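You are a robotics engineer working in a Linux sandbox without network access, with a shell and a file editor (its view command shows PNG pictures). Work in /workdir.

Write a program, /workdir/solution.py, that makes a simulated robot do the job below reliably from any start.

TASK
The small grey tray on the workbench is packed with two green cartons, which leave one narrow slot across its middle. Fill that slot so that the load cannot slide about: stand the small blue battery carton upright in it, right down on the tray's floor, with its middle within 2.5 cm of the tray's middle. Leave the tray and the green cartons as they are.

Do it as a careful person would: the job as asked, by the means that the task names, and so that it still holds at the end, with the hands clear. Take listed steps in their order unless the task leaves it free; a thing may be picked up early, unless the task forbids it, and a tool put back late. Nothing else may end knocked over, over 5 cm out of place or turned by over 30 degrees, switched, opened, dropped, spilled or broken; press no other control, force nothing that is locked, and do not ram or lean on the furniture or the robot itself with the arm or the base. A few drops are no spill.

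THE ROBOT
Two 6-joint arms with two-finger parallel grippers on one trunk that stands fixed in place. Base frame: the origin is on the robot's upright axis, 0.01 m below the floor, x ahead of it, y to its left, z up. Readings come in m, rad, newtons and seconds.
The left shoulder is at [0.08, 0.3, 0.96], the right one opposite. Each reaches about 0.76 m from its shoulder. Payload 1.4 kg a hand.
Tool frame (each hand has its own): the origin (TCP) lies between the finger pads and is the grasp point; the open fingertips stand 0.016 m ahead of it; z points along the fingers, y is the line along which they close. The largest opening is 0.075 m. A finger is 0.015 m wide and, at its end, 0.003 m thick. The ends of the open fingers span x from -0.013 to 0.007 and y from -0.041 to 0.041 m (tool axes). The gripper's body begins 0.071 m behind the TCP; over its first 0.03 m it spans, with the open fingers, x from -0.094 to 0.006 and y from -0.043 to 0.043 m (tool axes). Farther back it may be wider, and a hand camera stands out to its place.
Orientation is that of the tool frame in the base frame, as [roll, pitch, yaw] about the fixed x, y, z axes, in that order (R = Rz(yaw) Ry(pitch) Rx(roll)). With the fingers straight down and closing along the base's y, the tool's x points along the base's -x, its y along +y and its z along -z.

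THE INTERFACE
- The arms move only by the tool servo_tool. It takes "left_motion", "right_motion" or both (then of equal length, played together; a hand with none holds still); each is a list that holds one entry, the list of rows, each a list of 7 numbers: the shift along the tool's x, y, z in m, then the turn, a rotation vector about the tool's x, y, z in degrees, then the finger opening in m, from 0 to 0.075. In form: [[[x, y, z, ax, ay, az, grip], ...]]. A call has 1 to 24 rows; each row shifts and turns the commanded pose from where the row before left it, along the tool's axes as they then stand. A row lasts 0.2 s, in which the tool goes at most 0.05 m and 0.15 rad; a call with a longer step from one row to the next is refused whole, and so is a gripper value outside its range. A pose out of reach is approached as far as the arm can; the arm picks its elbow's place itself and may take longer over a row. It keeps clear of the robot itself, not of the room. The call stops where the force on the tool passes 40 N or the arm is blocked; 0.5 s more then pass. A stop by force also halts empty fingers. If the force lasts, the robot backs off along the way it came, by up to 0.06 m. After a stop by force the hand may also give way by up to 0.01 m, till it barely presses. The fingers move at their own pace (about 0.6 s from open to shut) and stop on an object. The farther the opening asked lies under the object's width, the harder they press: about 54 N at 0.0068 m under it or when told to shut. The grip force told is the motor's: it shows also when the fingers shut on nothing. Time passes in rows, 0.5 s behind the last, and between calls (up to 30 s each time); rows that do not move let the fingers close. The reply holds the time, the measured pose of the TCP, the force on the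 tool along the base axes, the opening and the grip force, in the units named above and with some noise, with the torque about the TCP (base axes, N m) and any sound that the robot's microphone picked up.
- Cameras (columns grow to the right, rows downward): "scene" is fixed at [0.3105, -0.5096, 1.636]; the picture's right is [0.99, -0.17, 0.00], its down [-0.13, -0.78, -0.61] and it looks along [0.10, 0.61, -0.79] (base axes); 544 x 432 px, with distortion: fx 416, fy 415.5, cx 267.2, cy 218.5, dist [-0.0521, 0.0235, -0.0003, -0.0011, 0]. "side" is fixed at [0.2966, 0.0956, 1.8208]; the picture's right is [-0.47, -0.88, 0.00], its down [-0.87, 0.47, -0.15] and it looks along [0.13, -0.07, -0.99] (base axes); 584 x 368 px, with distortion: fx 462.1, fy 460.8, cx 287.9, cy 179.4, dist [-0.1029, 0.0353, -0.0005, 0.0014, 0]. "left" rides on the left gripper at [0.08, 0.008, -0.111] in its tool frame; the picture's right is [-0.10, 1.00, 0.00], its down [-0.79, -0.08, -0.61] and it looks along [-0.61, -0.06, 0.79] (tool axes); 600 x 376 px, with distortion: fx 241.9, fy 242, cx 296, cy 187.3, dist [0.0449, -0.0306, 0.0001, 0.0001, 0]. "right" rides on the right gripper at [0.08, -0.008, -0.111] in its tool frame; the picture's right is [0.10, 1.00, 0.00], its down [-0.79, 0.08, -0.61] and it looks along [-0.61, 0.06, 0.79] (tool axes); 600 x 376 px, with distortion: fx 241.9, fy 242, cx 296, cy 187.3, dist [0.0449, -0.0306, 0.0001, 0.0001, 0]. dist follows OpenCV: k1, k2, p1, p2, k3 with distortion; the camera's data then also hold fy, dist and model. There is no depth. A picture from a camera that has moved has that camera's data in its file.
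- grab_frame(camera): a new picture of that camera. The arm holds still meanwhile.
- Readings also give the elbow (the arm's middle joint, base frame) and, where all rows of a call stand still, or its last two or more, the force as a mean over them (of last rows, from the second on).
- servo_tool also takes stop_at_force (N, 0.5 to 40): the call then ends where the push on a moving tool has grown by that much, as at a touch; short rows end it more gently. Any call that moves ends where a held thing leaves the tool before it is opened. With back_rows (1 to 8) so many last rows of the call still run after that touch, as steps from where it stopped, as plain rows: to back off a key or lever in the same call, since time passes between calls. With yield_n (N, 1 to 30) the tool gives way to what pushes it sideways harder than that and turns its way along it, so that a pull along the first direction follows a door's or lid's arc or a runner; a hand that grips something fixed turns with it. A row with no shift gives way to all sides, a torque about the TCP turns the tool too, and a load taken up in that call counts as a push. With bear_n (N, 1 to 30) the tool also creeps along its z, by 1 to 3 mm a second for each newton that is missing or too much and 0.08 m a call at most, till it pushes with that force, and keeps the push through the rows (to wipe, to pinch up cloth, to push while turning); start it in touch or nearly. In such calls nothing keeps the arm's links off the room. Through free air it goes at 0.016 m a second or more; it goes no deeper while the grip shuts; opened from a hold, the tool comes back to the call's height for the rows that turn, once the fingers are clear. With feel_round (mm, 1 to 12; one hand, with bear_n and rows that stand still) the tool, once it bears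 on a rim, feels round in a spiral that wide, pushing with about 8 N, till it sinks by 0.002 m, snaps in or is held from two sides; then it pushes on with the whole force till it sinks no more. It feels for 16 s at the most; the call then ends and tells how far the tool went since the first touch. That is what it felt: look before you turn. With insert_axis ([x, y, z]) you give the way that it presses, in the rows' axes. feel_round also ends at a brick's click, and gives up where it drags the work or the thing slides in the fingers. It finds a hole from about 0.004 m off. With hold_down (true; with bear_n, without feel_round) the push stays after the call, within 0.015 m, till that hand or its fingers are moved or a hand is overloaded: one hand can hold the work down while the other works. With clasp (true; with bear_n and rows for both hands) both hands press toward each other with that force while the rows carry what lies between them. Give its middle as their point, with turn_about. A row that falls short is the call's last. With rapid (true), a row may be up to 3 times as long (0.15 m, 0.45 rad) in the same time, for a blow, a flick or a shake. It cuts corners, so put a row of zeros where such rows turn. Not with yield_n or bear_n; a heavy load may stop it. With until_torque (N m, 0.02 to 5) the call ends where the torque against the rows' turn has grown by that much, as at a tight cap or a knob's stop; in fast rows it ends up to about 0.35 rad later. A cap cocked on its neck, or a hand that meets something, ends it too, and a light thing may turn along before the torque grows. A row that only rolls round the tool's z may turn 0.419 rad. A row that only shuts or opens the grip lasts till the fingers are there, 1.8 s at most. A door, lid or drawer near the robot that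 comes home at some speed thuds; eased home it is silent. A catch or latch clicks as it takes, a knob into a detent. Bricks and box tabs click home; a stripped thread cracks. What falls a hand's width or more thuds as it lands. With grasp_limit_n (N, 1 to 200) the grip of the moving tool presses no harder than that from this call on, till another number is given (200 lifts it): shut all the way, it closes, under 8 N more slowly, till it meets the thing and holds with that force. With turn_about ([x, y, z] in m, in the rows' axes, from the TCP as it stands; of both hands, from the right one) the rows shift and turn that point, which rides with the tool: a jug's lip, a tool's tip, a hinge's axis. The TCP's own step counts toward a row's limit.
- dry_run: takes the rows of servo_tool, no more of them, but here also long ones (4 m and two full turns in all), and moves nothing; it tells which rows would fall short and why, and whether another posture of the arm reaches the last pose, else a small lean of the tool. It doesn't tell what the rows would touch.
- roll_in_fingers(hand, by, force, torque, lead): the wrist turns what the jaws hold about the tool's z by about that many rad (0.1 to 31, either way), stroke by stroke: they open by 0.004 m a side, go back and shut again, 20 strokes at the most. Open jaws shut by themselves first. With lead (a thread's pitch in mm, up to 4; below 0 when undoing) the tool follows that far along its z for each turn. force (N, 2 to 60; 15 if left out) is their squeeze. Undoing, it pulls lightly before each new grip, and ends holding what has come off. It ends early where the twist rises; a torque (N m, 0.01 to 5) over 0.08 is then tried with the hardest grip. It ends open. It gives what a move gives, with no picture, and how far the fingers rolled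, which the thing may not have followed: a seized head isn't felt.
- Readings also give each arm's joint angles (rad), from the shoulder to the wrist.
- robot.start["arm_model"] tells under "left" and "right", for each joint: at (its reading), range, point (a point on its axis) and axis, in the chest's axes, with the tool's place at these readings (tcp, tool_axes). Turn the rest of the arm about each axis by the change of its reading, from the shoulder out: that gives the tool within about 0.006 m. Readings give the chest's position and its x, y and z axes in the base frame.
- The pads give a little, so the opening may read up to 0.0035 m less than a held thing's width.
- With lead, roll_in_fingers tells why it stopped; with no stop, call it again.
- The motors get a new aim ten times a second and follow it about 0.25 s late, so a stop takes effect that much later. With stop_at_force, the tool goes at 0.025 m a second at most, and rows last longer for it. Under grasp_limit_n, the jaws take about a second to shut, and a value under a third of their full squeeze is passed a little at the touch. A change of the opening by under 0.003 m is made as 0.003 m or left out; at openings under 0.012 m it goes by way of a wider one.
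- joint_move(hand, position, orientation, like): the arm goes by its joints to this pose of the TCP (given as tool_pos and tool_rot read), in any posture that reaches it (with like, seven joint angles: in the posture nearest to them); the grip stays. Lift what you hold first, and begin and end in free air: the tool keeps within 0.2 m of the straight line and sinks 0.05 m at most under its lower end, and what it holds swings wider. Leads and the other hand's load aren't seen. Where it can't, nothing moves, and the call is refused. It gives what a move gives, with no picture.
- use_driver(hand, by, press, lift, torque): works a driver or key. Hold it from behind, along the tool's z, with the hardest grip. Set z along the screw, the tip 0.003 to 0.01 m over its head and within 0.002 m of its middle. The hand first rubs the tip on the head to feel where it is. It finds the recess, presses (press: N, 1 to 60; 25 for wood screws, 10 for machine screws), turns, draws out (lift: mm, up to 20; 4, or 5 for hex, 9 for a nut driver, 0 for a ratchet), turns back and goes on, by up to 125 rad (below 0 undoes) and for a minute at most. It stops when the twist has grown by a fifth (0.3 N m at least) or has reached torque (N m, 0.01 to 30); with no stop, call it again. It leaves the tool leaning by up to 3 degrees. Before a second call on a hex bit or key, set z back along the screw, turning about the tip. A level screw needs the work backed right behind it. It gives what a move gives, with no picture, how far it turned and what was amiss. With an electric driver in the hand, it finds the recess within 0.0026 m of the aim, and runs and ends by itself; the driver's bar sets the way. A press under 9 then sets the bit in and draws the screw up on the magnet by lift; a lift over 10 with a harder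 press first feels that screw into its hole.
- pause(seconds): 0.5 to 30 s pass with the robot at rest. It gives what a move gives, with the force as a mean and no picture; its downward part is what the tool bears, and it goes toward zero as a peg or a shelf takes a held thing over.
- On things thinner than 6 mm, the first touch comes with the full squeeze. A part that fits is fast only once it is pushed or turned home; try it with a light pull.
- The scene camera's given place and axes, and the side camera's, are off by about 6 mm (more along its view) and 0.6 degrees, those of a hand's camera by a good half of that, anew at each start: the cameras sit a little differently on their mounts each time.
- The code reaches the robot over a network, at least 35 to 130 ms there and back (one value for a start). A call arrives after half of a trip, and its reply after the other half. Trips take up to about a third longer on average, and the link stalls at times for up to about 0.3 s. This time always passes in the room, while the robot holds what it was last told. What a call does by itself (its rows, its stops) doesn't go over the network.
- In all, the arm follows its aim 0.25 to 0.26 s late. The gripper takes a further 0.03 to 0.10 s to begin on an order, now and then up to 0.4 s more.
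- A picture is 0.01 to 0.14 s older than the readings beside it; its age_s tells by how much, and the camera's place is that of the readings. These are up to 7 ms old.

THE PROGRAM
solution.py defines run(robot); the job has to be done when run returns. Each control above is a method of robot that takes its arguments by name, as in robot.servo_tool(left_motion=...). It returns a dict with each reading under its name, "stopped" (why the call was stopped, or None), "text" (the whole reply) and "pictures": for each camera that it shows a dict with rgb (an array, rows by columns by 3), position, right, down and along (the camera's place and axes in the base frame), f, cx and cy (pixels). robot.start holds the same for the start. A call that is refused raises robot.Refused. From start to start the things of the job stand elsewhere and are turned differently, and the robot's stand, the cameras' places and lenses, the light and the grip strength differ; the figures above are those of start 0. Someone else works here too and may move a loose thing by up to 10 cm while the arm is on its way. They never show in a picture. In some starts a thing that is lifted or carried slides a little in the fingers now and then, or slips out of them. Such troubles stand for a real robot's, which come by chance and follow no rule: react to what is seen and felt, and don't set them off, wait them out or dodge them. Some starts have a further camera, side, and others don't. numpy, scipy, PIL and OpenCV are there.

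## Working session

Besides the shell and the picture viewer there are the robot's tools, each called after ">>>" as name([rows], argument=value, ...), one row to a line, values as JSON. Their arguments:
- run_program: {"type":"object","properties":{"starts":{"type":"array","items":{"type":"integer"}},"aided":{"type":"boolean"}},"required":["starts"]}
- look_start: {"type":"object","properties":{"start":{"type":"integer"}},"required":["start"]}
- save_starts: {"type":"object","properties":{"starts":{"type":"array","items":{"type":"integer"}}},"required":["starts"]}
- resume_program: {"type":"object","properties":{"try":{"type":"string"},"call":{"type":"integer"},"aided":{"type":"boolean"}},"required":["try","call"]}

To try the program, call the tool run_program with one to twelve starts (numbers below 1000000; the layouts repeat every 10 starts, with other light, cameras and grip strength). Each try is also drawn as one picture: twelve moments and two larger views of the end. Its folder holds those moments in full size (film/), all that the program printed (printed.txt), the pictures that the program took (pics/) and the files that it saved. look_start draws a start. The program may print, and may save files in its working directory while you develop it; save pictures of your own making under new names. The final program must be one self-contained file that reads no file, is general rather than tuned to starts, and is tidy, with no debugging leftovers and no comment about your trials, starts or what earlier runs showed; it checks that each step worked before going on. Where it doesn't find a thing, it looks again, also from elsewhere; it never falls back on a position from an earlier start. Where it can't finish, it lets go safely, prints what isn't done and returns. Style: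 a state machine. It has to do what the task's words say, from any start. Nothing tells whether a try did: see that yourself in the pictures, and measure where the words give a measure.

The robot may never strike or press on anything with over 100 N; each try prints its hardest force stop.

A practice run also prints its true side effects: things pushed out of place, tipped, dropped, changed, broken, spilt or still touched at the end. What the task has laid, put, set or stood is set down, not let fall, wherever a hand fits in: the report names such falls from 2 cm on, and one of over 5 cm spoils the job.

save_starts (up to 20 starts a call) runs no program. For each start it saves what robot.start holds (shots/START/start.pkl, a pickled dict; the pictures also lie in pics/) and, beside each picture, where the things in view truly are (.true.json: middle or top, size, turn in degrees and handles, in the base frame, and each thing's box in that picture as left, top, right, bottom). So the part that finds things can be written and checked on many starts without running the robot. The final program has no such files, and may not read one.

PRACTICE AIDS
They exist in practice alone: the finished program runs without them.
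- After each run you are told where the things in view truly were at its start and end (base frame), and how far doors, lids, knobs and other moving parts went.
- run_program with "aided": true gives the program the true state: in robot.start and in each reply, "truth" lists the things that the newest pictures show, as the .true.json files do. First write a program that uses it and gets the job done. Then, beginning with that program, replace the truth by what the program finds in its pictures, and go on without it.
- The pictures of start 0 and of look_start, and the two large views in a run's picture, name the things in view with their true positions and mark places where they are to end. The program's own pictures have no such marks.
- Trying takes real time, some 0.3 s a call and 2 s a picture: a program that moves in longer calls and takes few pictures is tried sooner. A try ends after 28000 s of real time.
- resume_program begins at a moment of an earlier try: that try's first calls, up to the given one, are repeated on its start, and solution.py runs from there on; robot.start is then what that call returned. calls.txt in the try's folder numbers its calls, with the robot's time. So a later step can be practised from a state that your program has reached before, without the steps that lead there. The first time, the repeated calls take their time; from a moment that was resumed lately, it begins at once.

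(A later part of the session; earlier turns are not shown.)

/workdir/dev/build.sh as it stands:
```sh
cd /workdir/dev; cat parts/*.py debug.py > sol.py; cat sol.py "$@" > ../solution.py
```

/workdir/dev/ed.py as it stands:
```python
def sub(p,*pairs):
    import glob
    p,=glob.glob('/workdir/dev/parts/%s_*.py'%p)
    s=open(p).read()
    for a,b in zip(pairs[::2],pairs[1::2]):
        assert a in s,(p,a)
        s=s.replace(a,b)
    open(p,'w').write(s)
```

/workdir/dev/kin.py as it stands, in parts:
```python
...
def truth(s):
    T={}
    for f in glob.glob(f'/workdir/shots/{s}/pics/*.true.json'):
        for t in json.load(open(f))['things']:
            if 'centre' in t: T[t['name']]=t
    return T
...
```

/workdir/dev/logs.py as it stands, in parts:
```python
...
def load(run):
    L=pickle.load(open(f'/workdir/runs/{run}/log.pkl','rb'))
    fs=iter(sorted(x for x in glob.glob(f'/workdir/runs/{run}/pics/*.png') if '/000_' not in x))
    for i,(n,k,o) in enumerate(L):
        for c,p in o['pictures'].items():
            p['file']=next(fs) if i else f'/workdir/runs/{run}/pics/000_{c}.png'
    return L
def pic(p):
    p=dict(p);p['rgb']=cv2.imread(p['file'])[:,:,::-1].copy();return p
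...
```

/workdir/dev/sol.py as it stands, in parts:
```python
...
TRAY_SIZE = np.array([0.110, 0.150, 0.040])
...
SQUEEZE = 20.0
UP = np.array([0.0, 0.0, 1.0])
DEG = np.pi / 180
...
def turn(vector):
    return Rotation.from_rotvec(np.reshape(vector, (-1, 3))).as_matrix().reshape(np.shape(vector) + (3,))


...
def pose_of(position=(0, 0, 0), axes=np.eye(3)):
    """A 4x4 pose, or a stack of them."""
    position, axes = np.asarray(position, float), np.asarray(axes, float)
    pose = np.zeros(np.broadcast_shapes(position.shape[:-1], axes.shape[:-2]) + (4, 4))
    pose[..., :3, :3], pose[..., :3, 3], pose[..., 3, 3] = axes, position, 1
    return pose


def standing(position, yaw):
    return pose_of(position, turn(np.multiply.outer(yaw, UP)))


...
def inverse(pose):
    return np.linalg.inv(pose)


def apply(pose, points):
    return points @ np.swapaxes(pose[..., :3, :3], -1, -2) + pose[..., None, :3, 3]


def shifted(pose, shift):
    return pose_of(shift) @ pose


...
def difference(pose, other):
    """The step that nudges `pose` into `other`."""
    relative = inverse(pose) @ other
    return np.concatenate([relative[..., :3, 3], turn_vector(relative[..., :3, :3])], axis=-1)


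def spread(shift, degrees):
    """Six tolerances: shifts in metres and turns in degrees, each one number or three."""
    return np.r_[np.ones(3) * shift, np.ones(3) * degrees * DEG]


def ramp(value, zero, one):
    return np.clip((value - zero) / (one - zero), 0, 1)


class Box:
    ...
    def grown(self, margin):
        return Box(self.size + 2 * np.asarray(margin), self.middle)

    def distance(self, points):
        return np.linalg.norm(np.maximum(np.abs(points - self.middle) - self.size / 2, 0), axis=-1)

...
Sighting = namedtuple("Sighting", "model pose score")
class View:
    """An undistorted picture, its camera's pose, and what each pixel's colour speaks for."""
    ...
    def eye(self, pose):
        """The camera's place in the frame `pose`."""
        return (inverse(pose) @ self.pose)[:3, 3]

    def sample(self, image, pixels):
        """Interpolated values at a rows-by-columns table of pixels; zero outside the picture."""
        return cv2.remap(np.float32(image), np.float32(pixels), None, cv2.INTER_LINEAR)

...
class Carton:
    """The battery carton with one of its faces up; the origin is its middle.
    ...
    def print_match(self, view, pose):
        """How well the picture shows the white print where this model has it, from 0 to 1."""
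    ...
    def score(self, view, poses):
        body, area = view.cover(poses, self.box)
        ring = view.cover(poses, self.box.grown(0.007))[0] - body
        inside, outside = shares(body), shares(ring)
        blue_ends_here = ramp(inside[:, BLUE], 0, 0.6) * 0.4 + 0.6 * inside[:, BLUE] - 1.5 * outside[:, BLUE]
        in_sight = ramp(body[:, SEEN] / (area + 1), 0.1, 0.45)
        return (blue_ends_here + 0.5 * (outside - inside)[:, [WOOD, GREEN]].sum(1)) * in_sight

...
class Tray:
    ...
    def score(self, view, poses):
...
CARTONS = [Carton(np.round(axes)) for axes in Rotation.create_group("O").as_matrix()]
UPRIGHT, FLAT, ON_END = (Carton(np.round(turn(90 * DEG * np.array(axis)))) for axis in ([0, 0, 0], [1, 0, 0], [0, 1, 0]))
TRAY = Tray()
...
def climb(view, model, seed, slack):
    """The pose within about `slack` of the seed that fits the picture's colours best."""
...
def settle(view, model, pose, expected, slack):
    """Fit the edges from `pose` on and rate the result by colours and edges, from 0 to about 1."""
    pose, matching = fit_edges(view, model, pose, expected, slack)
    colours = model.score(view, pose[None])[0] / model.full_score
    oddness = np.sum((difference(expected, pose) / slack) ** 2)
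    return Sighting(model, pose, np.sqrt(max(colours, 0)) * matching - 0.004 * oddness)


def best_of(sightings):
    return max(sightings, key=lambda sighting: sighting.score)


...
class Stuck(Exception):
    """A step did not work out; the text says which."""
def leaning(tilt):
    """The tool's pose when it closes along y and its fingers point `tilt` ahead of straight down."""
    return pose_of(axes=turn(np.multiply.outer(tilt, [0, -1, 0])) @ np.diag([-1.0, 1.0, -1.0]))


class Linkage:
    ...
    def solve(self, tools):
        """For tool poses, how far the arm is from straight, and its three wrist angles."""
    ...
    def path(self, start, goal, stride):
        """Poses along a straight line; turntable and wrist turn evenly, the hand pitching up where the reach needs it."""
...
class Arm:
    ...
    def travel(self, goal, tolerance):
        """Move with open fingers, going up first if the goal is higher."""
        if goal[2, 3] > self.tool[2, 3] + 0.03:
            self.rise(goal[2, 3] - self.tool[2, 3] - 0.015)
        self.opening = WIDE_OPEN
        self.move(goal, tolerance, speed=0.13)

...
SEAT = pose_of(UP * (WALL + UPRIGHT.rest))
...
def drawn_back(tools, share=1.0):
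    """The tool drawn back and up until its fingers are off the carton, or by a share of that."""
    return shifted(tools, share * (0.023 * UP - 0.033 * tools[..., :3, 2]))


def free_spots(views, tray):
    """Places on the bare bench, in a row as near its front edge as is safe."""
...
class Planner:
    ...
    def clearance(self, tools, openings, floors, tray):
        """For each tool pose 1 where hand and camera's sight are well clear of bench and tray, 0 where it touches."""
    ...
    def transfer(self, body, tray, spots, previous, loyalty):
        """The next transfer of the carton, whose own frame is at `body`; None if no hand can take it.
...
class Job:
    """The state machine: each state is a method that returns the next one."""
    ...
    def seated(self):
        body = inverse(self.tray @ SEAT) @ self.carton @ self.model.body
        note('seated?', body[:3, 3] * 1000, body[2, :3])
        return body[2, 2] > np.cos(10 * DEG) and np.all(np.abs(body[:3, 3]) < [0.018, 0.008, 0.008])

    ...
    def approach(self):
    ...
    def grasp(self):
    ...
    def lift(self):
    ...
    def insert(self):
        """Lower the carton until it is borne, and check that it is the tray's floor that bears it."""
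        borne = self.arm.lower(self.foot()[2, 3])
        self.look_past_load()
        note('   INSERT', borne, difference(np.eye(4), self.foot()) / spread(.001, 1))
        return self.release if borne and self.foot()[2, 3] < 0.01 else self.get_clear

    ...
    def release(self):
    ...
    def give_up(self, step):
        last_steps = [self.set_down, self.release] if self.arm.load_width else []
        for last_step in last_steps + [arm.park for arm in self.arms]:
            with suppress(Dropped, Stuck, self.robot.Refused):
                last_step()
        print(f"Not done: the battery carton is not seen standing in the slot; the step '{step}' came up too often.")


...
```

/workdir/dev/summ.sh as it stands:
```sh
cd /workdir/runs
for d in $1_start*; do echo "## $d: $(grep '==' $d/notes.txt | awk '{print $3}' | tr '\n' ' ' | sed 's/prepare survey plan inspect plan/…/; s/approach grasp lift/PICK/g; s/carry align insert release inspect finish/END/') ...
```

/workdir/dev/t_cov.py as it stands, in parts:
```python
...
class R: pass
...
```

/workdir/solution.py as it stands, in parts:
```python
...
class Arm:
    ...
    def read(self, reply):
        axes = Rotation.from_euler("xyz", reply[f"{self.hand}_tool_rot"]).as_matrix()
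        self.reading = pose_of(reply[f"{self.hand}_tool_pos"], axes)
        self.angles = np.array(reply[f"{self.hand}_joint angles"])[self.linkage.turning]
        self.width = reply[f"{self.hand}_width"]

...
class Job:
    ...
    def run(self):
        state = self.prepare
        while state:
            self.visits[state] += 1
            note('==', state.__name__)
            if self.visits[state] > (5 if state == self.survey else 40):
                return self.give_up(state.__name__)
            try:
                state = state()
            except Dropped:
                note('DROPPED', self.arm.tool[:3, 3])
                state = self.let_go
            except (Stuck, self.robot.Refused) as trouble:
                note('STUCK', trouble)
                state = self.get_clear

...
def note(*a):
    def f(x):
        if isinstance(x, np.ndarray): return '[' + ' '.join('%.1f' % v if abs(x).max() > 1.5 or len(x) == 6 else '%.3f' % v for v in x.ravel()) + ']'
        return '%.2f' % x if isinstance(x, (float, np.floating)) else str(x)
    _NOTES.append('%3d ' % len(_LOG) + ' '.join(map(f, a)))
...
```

>>> run_program(starts=[40,43,55,49])

```text
start 40: the program ran to its end; ended at 350 s after 262 calls; force stops 0; side effects: none; picture: runs/020_start40/film.png
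truly, at the start (base frame, m): battery carton middle [0.543, 0.086, 0.896], turned 5.0 degrees; used ball tray top [0.521, 0.195, 0.872], turned 29.0 degrees; soap carton middle [0.482, 0.173, 0.886], turned 119.0 degrees; used ball tray middle [0.521, 0.195, 0.888], turned 29.0 degrees; soap carton middle [0.56, 0.216, 0.886], turned 119.0 degrees; green pulse sensor middle [0.72, 0.314, 0.875], turned -76.0 degrees; blue pulse sensor middle [0.715, 0.368, 0.875], turned -74.0 degrees; yellow pulse sensor middle [0.725, 0.259, 0.875], turned -73.0 degrees; red pulse sensor middle [0.71, 0.423, 0.875], turned -86.0 degrees; cable stirrup handle middle [0.849, 0.356, 0.883], turned -85.0 degrees; one kilo vinyl dumbbell middle [0.77, 0.097, 0.895], turned -77.0 degrees; orange hand gripper handle middle [0.785, 0.498, 0.879], turned to -0.0 degrees (shut 0.0, open 24.0); red table tennis bat middle [0.841, -0.336, 0.879], turned -5.0 degrees
truly, at the end (base frame, m): battery carton middle [0.468, 0.366, 0.896], turned -53.0 degrees; used ball tray top [0.521, 0.195, 0.872], turned 29.0 degrees; soap carton middle [0.482, 0.173, 0.886], turned 119.0 degrees; used ball tray middle [0.521, 0.195, 0.888], turned 29.0 degrees; soap carton middle [0.56, 0.216, 0.886], turned 119.0 degrees; red pulse sensor middle [0.71, 0.423, 0.875], turned -86.0 degrees; blue pulse sensor middle [0.715, 0.368, 0.875], turned -74.0 degrees; green pulse sensor middle [0.72, 0.314, 0.875], turned -76.0 degrees
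truly, parts that move: orange hand gripper handle turns from 0 (shut) to 24 (open) degrees: -0 at the start, -0 to -0 on the way, -0 at the end; bench scale hold key slides from 0 (shut) to 3 (open) mm: -0 at the start, -0 to -0 on the way, -0 at the end
Not done: the battery carton is not seen standing in the slot; the step 'survey' came up too often.

start 43: the program ran to its end; ended at 89 s after 66 calls; force stops 0; side effects: none; picture: runs/020_start43/film.png
truly, at the start (base frame, m): battery carton middle [0.472, -0.141, 0.896], turned -1.0 degrees; used ball tray top [0.492, 0.109, 0.872], turned -85.0 degrees; soap carton middle [0.488, 0.153, 0.887], turned 5.0 degrees; used ball tray middle [0.492, 0.109, 0.889], turned -85.0 degrees; soap carton middle [0.496, 0.064, 0.887], turned 5.0 degrees; red pulse sensor middle [0.713, 0.312, 0.876], turned -92.0 degrees; blue pulse sensor middle [0.713, 0.257, 0.876], turned -80.0 degrees; green pulse sensor middle [0.712, 0.202, 0.876], turned -82.0 degrees; yellow pulse sensor middle [0.711, 0.147, 0.876], turned -79.0 degrees; orange hand gripper handle middle [0.796, 0.379, 0.88], turned to -0.0 degrees (shut 0.0, open 24.0); cable stirrup handle middle [0.845, 0.23, 0.884], turned -91.0 degrees; orange hand gripper middle [0.815, 0.427, 0.88], turned -86.0 degrees
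truly, at the end (base frame, m): battery carton middle [0.494, 0.108, 0.899], turned 5.0 degrees; used ball tray top [0.492, 0.109, 0.872], turned -85.0 degrees; soap carton middle [0.488, 0.153, 0.887], turned 5.0 degrees; used ball tray middle [0.492, 0.109, 0.889], turned -85.0 degrees; soap carton middle [0.496, 0.064, 0.887], turned 5.0 degrees; red pulse sensor middle [0.713, 0.312, 0.876], turned -92.0 degrees
truly, parts that move: orange hand gripper handle turns from 0 (shut) to 24 (open) degrees: -0 at the start, -0 to -0 on the way, -0 at the end; ultraviolet box minutes dial turns from -60 (shut) to 60 (open) degrees: 0 at the start, 0 to 0 on the way, 0 at the end; ultraviolet box start key slides from 0 (shut) to 3 (open) mm: -0 at the start, -0 to -0 on the way, -0 at the end; bench scale hold key slides from 0 (shut) to 3 (open) mm: -0 at the start, -0 to -0 on the way, -0 at the end
Done: the battery carton stands in the slot.

start 55: the program ran to its end; ended at 434 s after 308 calls; force stops 0; side effects: none; picture: runs/020_start55/film.png
truly, at the start (base frame, m): battery carton middle [0.592, -0.042, 0.885], turned -2.0 degrees; used ball tray top [0.565, 0.192, 0.861], turned -49.0 degrees; soap carton middle [0.536, 0.225, 0.876], turned 41.0 degrees; used ball tray middle [0.565, 0.192, 0.878], turned -49.0 degrees; soap carton middle [0.594, 0.158, 0.876], turned 41.0 degrees; blue pulse sensor middle [0.762, 0.286, 0.865], turned -82.0 degrees; red pulse sensor middle [0.764, 0.341, 0.865], turned -93.0 degrees; green pulse sensor middle [0.76, 0.231, 0.865], turned -83.0 degrees; yellow pulse sensor middle [0.757, 0.176, 0.865], turned -80.0 degrees; red table tennis bat middle [0.795, -0.428, 0.868], turned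 -12.0 degrees; green tape roll middle [0.827, -0.182, 0.877], turned -92.0 degrees
truly, at the end (base frame, m): battery carton middle [0.51, 0.051, 0.885], turned 26.0 degrees; used ball tray top [0.565, 0.192, 0.861], turned -49.0 degrees; soap carton middle [0.536, 0.225, 0.876], turned 41.0 degrees; used ball tray middle [0.565, 0.192, 0.878], turned -49.0 degrees; soap carton middle [0.594, 0.158, 0.876], turned 41.0 degrees
truly, parts that move: bench scale hold key slides from 0 (shut) to 3 (open) mm: -0 at the start, -0 to -0 on the way, -0 at the end; bench scale tare key slides from 0 (shut) to 3 (open) mm: -0 at the start, -0 to -0 on the way, -0 at the end; orange hand gripper handle turns from 0 (shut) to 24 (open) degrees: -0 at the start, -0 to -0 on the way, -0 at the end
Not done: the battery carton is not seen standing in the slot; the step 'survey' came up too often.

start 49: the program ran to its end; ended at 633 s after 374 calls; force stops 0; side effects: none; picture: runs/020_start49/film.png
truly, at the start (base frame, m): battery carton middle [0.595, -0.1, 0.885], turned 1.0 degrees; used ball tray top [0.555, 0.075, 0.861], turned 165.0 degrees; soap carton middle [0.512, 0.086, 0.876], turned -105.0 degrees; used ball tray middle [0.555, 0.075, 0.878], turned 165.0 degrees; soap carton middle [0.598, 0.063, 0.876], turned -105.0 degrees; blue pulse sensor middle [0.746, 0.299, 0.865], turned -78.0 degrees; red pulse sensor middle [0.745, 0.354, 0.865], turned -90.0 degrees; green pulse sensor middle [0.747, 0.244, 0.865], turned -80.0 degrees; yellow pulse sensor middle [0.748, 0.189, 0.865], turned -77.0 degrees; red table tennis bat middle [0.82, -0.412, 0.868], turned -9.0 degrees; cable stirrup handle middle [0.879, 0.277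, 0.873], turned -89.0 degrees; orange hand gripper handle middle [0.825, 0.424, 0.869], turned to -0.0 degrees (shut 0.0, open 24.0)
truly, at the end (base frame, m): battery carton middle [0.494, -0.122, 0.885], turned -89.0 degrees; used ball tray top [0.555, 0.075, 0.861], turned 165.0 degrees; soap carton middle [0.512, 0.086, 0.876], turned -105.0 degrees; used ball tray middle [0.555, 0.075, 0.878], turned 165.0 degrees; red pulse sensor middle [0.745, 0.354, 0.865], turned -90.0 degrees
truly, parts that move: orange hand gripper handle turns from 0 (shut) to 24 (open) degrees: -0 at the start, -0 to -0 on the way, -0 at the end; bench scale hold key slides from 0 (shut) to 3 (open) mm: -0 at the start, -0 to -0 on the way, -0 at the end; bench scale tare key slides from 0 (shut) to 3 (open) mm: -0 at the start, -0 to -0 on the way, -0 at the end
Not done: the battery carton is not seen standing in the slot; the step 'survey' came up too often.
```

```bash
cd /workdir/dev; sh summ.sh 020 | cut -c1-700; grep -h -e "cpu" -e FAULT -e "seek " ../runs/020*/notes.txt
```

```text
## 020_start40: … PICK carry align get_clear carry align get_clear carry align get_clear carry align get_clear carry align get_clear carry set_down release survey plan inspect plan PICK carry align get_clear carry align get_clear carry align get_clear carry align get_clear carry align get_clear carry set_down release survey plan inspect plan PICK carry align get_clear carry align get_clear carry align get_clear carry align get_clear carry align get_clear carry set_down release survey plan inspect plan PICK carry align get_clear carry align get_clear carry align get_clear carry align get_clear carry align get_clear carry set_down release survey plan inspect plan PICK carry align get_clear car
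## 020_start43: prepare survey seek_tray seek_carton plan inspect plan PICK END  aligns 6
## 020_start49: … PICK carry align get_clear carry align get_clear carry align get_clear carry align get_clear carry align get_clear carry set_down release survey plan inspect plan PICK carry align get_clear carry align get_clear carry align get_clear carry align get_clear carry align get_clear carry set_down release survey plan inspect plan PICK carry align get_clear carry align get_clear carry align get_clear carry align get_clear carry align get_clear carry set_down release survey plan inspect plan inspect plan PICK set_down release seek_carton plan inspect plan PICK let_go seek_carton plan inspect plan inspect plan PICK carry align get_clear carry align get_clear carry align get_clear ca
 94 SLID 0.31 0.99 [2.3 0.2 -4.7 -0.0 -0.8 -0.0]
240 DROPPED [0.502 -0.118 0.968]
262 SLID 0.53 0.96 [0.7 0.1 -2.0 0.0 -2.0 -0.0]
287 SLID 0.58 1.00 [0.6 0.1 -2.9 0.0 -2.3 -0.0]
348 SLID 0.56 0.97 [0.3 -0.3 -1.8 -0.1 -2.5 0.0]
355 SLID 0.57 0.86 [0.8 -0.2 -4.5 -0.1 -2.7 0.0]
## 020_start55: … PICK carry align get_clear carry align get_clear carry align get_clear carry align get_clear carry align get_clear carry set_down release survey plan inspect plan PICK carry align get_clear carry align get_clear carry align get_clear carry align get_clear carry align get_clear carry set_down release survey plan inspect plan PICK carry align get_clear carry align get_clear carry align get_clear carry align get_clear carry align get_clear carry set_down release survey plan inspect plan PICK carry align get_clear carry align get_clear carry align get_clear carry align get_clear carry align get_clear carry set_down release survey plan inspect plan PICK let_go seek_carton plan P
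 78 SLID 0.55 0.75 [0.3 0.2 -1.7 0.0 -1.7 -0.0]
206 SLID 0.43 0.68 [0.3 -0.1 -4.2 -0.0 -3.4 0.0]
241 DROPPED [0.523 -0.003 0.966]
252 DROPPED [0.525 -0.006 0.961]
  0 FAULT mode 1
262 cpu 36.31
  0 FAULT mode 0
 10 seek 0.95 [493.5 105.5 858.4]
 66 cpu 11.02
  0 FAULT mode 1
374 cpu 45.75
  0 FAULT mode 1
308 cpu 41.92
```

```bash
cd /workdir/dev; cat > final.py <<'E'
import glob,re,ast
s=''.join(open(p).read() for p in sorted(glob.glob('/workdir/dev/parts/*.py')))
s=re.sub(r'^ *(for s in sightings: )?note\(.*\n','',s,flags=re.M).replace(' as trouble:',':')
s=re.sub(r'\n{4,}','\n\n\n',s)
assert 'note(' not in s
t=ast.parse(s)
open('/workdir/solution.py','w').write(s)
words=re.findall(r'[A-Za-z_]\w*',s)
from collections import Counter
c=Counter(words)
defs=set()
for n in ast.walk(t):
    if isinstance(n,(ast.FunctionDef,ast.ClassDef)): defs.add(n.name)
    elif isinstance(n,ast.Name) and isinstance(n.ctx,ast.Store): defs.add(n.id)
    elif isinstance(n,ast.Attribute) and isinstance(n.ctx,ast.Store): defs.add(n.attr)
    elif isinstance(n,ast.arg): defs.add(n.arg)
    elif isinstance(n,ast.alias): defs.add(n.asname or n.name)
print('once:',[d for d in defs if c[d]==1], len(s.splitlines()),'lines')
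for i,l in enumerate(s.splitlines(),1):
    if len(l)>120: print(i,l)
E
python3 final.py; python3 -m pyflakes ../solution.py 2>&1 | head -3
```

```text
once: ['upright'] 1167 lines
203                    if np.all(((part.middle - place) * towards + part.size / 2)[:2] > 0) and place[2] < TRAY_SIZE[2] + 0.03]
323 UPRIGHT, FLAT, ON_END = (Carton(np.round(turn(90 * DEG * np.array(axis)))) for axis in ([0, 0, 0], [1, 0, 0], [0, 1, 0]))
358         profile = np.mean([view.sample(view.channels, probes + k * along[:, None])[each, :, channels] for k in (-1, 0, 1)], axis=0)
403     return best_of(settle(view, model, pose, expected, slack) for pose in (expected, climb(view, model, expected, slack)))
412     best = best_of(Sighting(model, sighting.pose, model.print_match(view, sighting.pose) + trust * (model is sighting.model))
473         self.angles, self.ranges, points, axes = (np.array(model[key])[self.turning] for key in ("at", "range", "point", "axis"))
487         ahead, aside = (np.einsum("...i,...ij->j...", way / radius[..., None], tools[..., :3, :3]) for way in (out, np.cross(UP, out)))
495         wrist = [np.arctan2(rise, reach) - bend - pitch, np.arcsin(np.clip(aside[2], -1, 1)), np.arctan2(swing_axis[1], -swing_axis[0])]
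517         """Poses along a straight line; turntable and wrist turn evenly, the hand pitching up where the reach needs it."""
605         turns = np.linalg.solve(weighed @ weighed.T + np.eye(6) / 0.03 ** 2, weighed @ (difference(frame, goal) / tolerance))
626         self.travel(standing([0.32, 0.44 * side, self.home[2, 3] + 0.11], 0.5 * side) @ leaning(15 * DEG), spread(0.03, 8))
655         self.read(self.robot.servo_tool(**{f"{self.hand}_motion": [[[0, 0, 0, 0, 0, 0, opening]]]}, grasp_limit_n=SQUEEZE))
778         clear = np.minimum(*(self.clearance(drawn_back(tools, share), self.openings[hold], floors, tray) for share in (0, 0.4)))
863         for (x, y) in ((0.48, 0.1), (0.48, 0.3), (0.62, 0.3), (0.62, 0.1), (0.48, -0.1), (0.48, -0.3), (0.62, -0.3), (0.62, -0.1)):
python3.13: No module named pyflakes
```

```bash
cd /workdir/dev; cat > /tmp/e.py <<'E'
import sys; sys.path.insert(0,'/workdir/dev')
from ed import sub
sub(2, """        self.upright = axes[2, 2] > 0
""", "",
"""        towards = np.sign(eye - place)
        between = [part.grown(0.001).corners for part in TRAY.parts
                   if np.all(((part.middle - place) * towards + part.size / 2)[:2] > 0) and place[2] < TRAY_SIZE[2] + 0.03]
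""", """        if place[2] >= TRAY_SIZE[2] + 0.03:
            return self
        between = [part.grown(0.001).corners for part in TRAY.parts
                   if np.all(((part.middle - place) * np.sign(eye - place) + part.size / 2)[:2] > 0)]
""",
"""UPRIGHT, FLAT, ON_END = (Carton(np.round(turn(90 * DEG * np.array(axis)))) for axis in ([0, 0, 0], [1, 0, 0], [0, 1, 0]))
""", """UPRIGHT = Carton(np.eye(3))
FLAT = Carton(np.round(turn([90 * DEG, 0, 0])))
ON_END = Carton(np.round(turn([0, 90 * DEG, 0])))
""",
"""        profile = np.mean([view.sample(view.channels, probes + k * along[:, None])[each, :, channels] for k in (-1, 0, 1)], axis=0)
""", """        profile = np.mean([view.sample(view.channels, probes + k * along[:, None])[each, :, channels]
                           for k in (-1, 0, 1)], axis=0)
""",
"""    return best_of(settle(view, model, pose, expected, slack) for pose in (expected, climb(view, model, expected, slack)))
""", """    guesses = expected, climb(view, model, expected, slack)
    return best_of(settle(view, model, guess, expected, slack) for guess in guesses)
""",
"""    alike = [model for model in CARTONS if np.allclose(model.box.size, sighting.model.box.size)]
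    best = best_of(Sighting(model, sighting.pose, model.print_match(view, sighting.pose) + trust * (model is sighting.model))
                   for model in alike)
    return best._replace(score=sighting.score * (0.3 + 0.7 * ramp(best.score, 0.2, 0.72)))
""", """    assumed, pose, score = sighting
    best = best_of(Sighting(model, pose, model.print_match(view, pose) + trust * (model is assumed))
                   for model in CARTONS if np.allclose(model.box.size, assumed.box.size))
    return best._replace(score=score * (0.3 + 0.7 * ramp(best.score, 0.2, 0.72)))
""",
"""    def score(self, view, poses):
        body, area""", '''    def score(self, view, poses):
        """For each pose, how well the silhouette holds the blue and keeps out bench and green."""
        body, area''',
"""    def score(self, view, poses):
        whole, area""", '''    def score(self, view, poses):
        """For each pose, how well it shows two light green tops in a dark frame on the bench."""
        whole, area''')
sub(3, """        self.angles, self.ranges, points, axes = (np.array(model[key])[self.turning] for key in ("at", "range", "point", "axis"))
""", """        self.angles, self.ranges, points, axes = (np.array(model[key])[self.turning]
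                                                  for key in ("at", "range", "point", "axis"))
""",
"""        ahead, aside = (np.einsum("...i,...ij->j...", way / radius[..., None], tools[..., :3, :3]) for way in (out, np.cross(UP, out)))
""", """        ahead, aside = (np.einsum("...i,...ij->j...", way / radius[..., None], tools[..., :3, :3])
                        for way in (out, np.cross(UP, out)))
""",
"""        wrist = [np.arctan2(rise, reach) - bend - pitch, np.arcsin(np.clip(aside[2], -1, 1)), np.arctan2(swing_axis[1], -swing_axis[0])]
""", """        wrist = [np.arctan2(rise, reach) - bend - pitch,
                 np.arcsin(np.clip(aside[2], -1, 1)),
                 np.arctan2(swing_axis[1], -swing_axis[0])]
""",
"Poses along a straight line; turntable and wrist turn evenly, the hand pitching up where the reach needs it.",
"Poses along a straight line, turntable and wrist turning evenly; the hand pitches up to stay in reach.",
"""        turns = np.linalg.solve(weighed @ weighed.T + np.eye(6) / 0.03 ** 2, weighed @ (difference(frame, goal) / tolerance))
""", """        wanted = difference(frame, goal) / tolerance
        turns = np.linalg.solve(weighed @ weighed.T + np.eye(6) / 0.03 ** 2, weighed @ wanted)
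""",
"""        side = np.sign(self.home[1, 3])
        self.travel(standing([0.32, 0.44 * side, self.home[2, 3] + 0.11], 0.5 * side) @ leaning(15 * DEG), spread(0.03, 8))
""", '''        """Go to the robot's side, clear of the bench and of the fixed cameras' view."""
        side = np.sign(self.home[1, 3])
        aside = standing([0.32, 0.44 * side, self.home[2, 3] + 0.11], 0.5 * side)
        self.travel(aside @ leaning(15 * DEG), spread(0.03, 8))
''',
"""        self.read(self.robot.servo_tool(**{f"{self.hand}_motion": [[[0, 0, 0, 0, 0, 0, opening]]]}, grasp_limit_n=SQUEEZE))
""", """        self.send([[0, 0, 0, 0, 0, 0]])
""",
"""        rows = [[*step, self.opening] for step in steps.tolist()]
        reply = self.robot.servo_tool(**{f"{self.hand}_motion": [rows]}, grasp_limit_n=SQUEEZE)
        self.read(reply)
""", """        stopped = self.send(steps.tolist())
""", 'if reply["stopped"] or', "if stopped or", 'if reply["stopped"]:', "if stopped:", 'Stuck(reply["stopped"])', "Stuck(stopped)",
"""    def servo(self, aims):""", '''    def send(self, steps):
        """Run these steps with the present opening; gives why they were stopped, or None."""
        rows = [[*step, self.opening] for step in steps]
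        reply = self.robot.servo_tool(**{f"{self.hand}_motion": [rows]}, grasp_limit_n=SQUEEZE)
        self.read(reply)
        return reply["stopped"]

    def servo(self, aims):''')
sub(4, """        clear = np.minimum(*(self.clearance(drawn_back(tools, share), self.openings[hold], floors, tray) for share in (0, 0.4)))
""", """        clear = np.minimum(*(self.clearance(drawn_back(tools, share), self.openings[hold], floors, tray)
                             for share in (0, 0.4)))
""",
"""        rests = np.r_[[tray @ SEAT,""", """        # Where the carton can rest: in the slot either way round, where it is now, and on the bare bench.
        rests = np.r_[[tray @ SEAT,""",
"""        worth = np.r_[1, 1,""", """        # A rest is worth as much as the best chain of transfers from it into the slot.
        worth = np.r_[1, 1,""")
sub(5, """        for (x, y) in ((0.48, 0.1), (0.48, 0.3), (0.62, 0.3), (0.62, 0.1), (0.48, -0.1), (0.48, -0.3), (0.62, -0.3), (0.62, -0.1)):
            yield self.arms[y < 0], np.array([x, y, height])
""", """        for arm, side in zip(self.arms, (1, -1)):
            for ahead, aside in ((0.48, 0.1), (0.48, 0.3), (0.62, 0.3), (0.62, 0.1)):
                yield arm, np.array([ahead, side * aside, height])
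""", "Places all over the bench's near part", "Places all over the arms' reach",
"""    def approach(self):
""", '''    def approach(self):
        """Bring the open fingers just short of the carton, and check that it is still there."""
''', """    def grasp(self):
""", '''    def grasp(self):
        """Steer the fingers round the carton by sight, shut them, and check the width that they hold."""
''', """    def lift(self):
""", '''    def lift(self):
        """Raise the carton above the tray's rim, and see how it sits in the fingers."""
''', """    def release(self):
""", '''    def release(self):
        """Open the fingers only a little, so that they touch nothing else, and draw them back."""
''', """    def give_up(self, step):
""", '''    def give_up(self, step):
        """Set down what is held, take the hands away and say so."""
''', """    def seated(self):
""", '''    def seated(self):
        """Whether the carton stands upright in the middle of the slot, on the tray's floor."""
''')
E
python3 /tmp/e.py; sh build.sh; cat > t_moved.py <<'E'
exec(open('t_cov.py').read().split('def one')[0])
def one(s):
    r=R();r.start=pickle.load(open(f'../shots/{s}/start.pkl','rb'));T=truth(s)
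    L=load(f'013_start{s}')
    vs=[View(pic(p)) for n,k,o in L[1:12] for c,p in o['pictures'].items()][:3]
    j=Job(r);t=T['used ball tray'];b=T['battery carton']
    tt=standing(np.array(t['centre'])-[0,0,.02],(t['yaw']+90)*DEG);bb=standing(b['centre'],b['yaw']*DEG)
    sp=free_spots(vs,tt);out=[];g=np.random.default_rng(s)
    for a in np.arange(0,360,30)*DEG:
        P=shifted(bb,[.1*np.cos(a),.1*np.sin(a),0])
        if TRAY.box.distance(apply(inverse(tt)@P,UPRIGHT.box.corners)).min()<.003: out.append('  -  ');continue
        sol._NOTES.clear();tr=j.planner.transfer(P,tt,sp,None,0)
        out.append('NONE ' if tr is None else '%.2f%s'%(tr.quality,'s' if tr.into_slot else 'd'))
    o2=[]
    for k in range(12):
        for arm in j.arms: arm.skew=pose_of(axes=turn(g.normal(size=3)*3.5*DEG))
        d=g.normal(size=3)*.01
        sol._NOTES.clear();tr=j.planner.transfer(shifted(bb,d),shifted(tt,d)@standing((0,0,0),g.normal()*3*DEG),sp+d,None,0)
        o2.append('NONE ' if tr is None else sol._NOTES[-1].split('value ')[1][1:5]+tr.arm.hand[0]+('s' if tr.into_slot else 'd'))
    return f'{s} '+' '.join(out)+'\n      '+' '.join(o2)
if __name__=='__main__':
    from multiprocessing import Pool
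    print('\n'.join(Pool(2).map(one,range(40,50))))
E
python3 t_moved.py
```

```text
40 0.88s 0.91s   -     -     -     -   1.00s 1.00s 0.96s 0.90s 0.74s 0.55s
      .960ls .960ls .980ls .980ls .940ls .940ls .960ls .940ls .000ls .960ls .960ls .980ls
41 0.92s 0.90s   -     -   0.71d 0.94s 0.94s 0.94s 0.94s 0.94s 0.94s 0.94s
      .920rs .940rs .940rs .980rs .889rs .940rs .940rs .960rs .940rs .960rs .920rs .900rs
42 0.92s 0.92s 0.60d 0.92s 0.92s 0.92s 0.92s 0.92s 0.92s 0.92s 0.92s 0.92s
      .900rs .940rs .920rs .960rs .920rs .920rs .940rs .920rs .902rs .920rs .920rs .920rs
43 0.88s 0.88s 0.90s 0.94s 0.98s 0.96s 0.90s 0.88s 0.88s 0.88s 0.88s 0.88s
      .420ls .423rs .100rs .900rs .269ls .768rs .752rs .900ls .752rs .900rs .835rs .752rs
44 0.90s 0.23s   -   0.90s 0.90s 0.90s 0.90s 0.90s 0.90s 0.90s 0.90s 0.90s
      .920rs .920rs .752rs .900rs .920rs .900rs .920rs .752rs .900rs .900rs .900rs .900ls
45 0.13d 0.13s 0.79s 0.92s 0.94s 0.94s 0.94s 0.88s 1.00d 0.96d 0.90d 0.66d
      .439ls .399ls .490ls .234ls .853ls .712ls .240rd .752ls .632ls .401ls .331ls .940ls
46 0.88s 0.92s   -     -     -   0.98s 0.98s 0.98s 0.94s 0.88s 0.88s 0.88s
      .000ls .923ls .900ls .980ls .960ls .960ls .940ls .960ls .960ls .960ls .960ls .960ls
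47 0.88s 0.92s 0.96s   -     -   0.98s 0.98s 0.98s 0.96s 0.90s 0.70s 0.56s
      .980ls .960ls .980ls .960ls .000ls .940ls .960ls .980ls .940ls .940ls .000ls .821ls
48 0.67s 0.90s   -     -   0.96s 0.96s 0.96s 0.96s 0.92s 0.61s 0.92d 0.76d
      .960ls .940ls .940ls .960ls .980ls .980ls .960ls .960ls .920ls .900ls .940ls .900ls
49 0.47s 0.28s   -     -   0.10s 0.72s 0.72s 0.72s 0.72s 0.72s 0.72s 0.72s
      .900rs .362rs .097rs .156rs .169rs .752rs .242rs .255rs .632rs .305rs .362rs .384rs
```

```bash
cd /workdir/dev; python3 final.py; cd ..; python3 -c "import solution"; grep -n -e "open(" -e "print(" -e "#" solution.py | cut -c1-130; md5sum solution.py
```

```text
once: [] 1195 lines
16:# Sizes in metres.  The tray's x runs along its slot, the carton's x along its length.
29:# ---------------------------------------------------------------- geometry
112:# ---------------------------------------------------------------- pictures
117:# A straight piece of a model's outline; `channel` rises across it in the direction `toward`.
218:    # The white print in the carton's own frame, and how white it is: on front and top a name,
219:    # a band and small type, on both ends small type and a barcode.
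412:def by_print(view, sighting, trust=0.0):
446:    return best_of(by_print(view, seen) for shape in (UPRIGHT, FLAT, ON_END)
454:    best = best_of(by_print(view, seen) for shape in (UPRIGHT, FLAT, ON_END)
459:# ---------------------------------------------------------------- arms
712:# ---------------------------------------------------------------- planning
714:# `grasp` is the tool's pose in the frame of `model`; `end` and `refuge` are poses of that frame:
715:# where the carton is to go, and where it can be set down if it cannot get there.
810:        # Where the carton can rest: in the slot either way round, where it is now, and on the bare bench.
819:        # A rest is worth as much as the best chain of transfers from it into the slot.
836:# ---------------------------------------------------------------- the job
875:    # ------------------------------------------------------------ looking
909:            sightings.append(by_print(clear, follow(clear, self.model, self.carton, ROUGH), trust=0.1))
968:    # ------------------------------------------------------------ states: finding
1044:    # ------------------------------------------------------------ states: taking
1096:    # ------------------------------------------------------------ states: placing
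1165:        print("Done: the battery carton stands in the slot.")
1167:    # ------------------------------------------------------------ states: trouble
1191:        print(f"Not done: the battery carton is not seen standing in the slot; the step '{step}' came up too often.")
c0f7c800fab05cbdb7da32862798bf6b  solution.py
```

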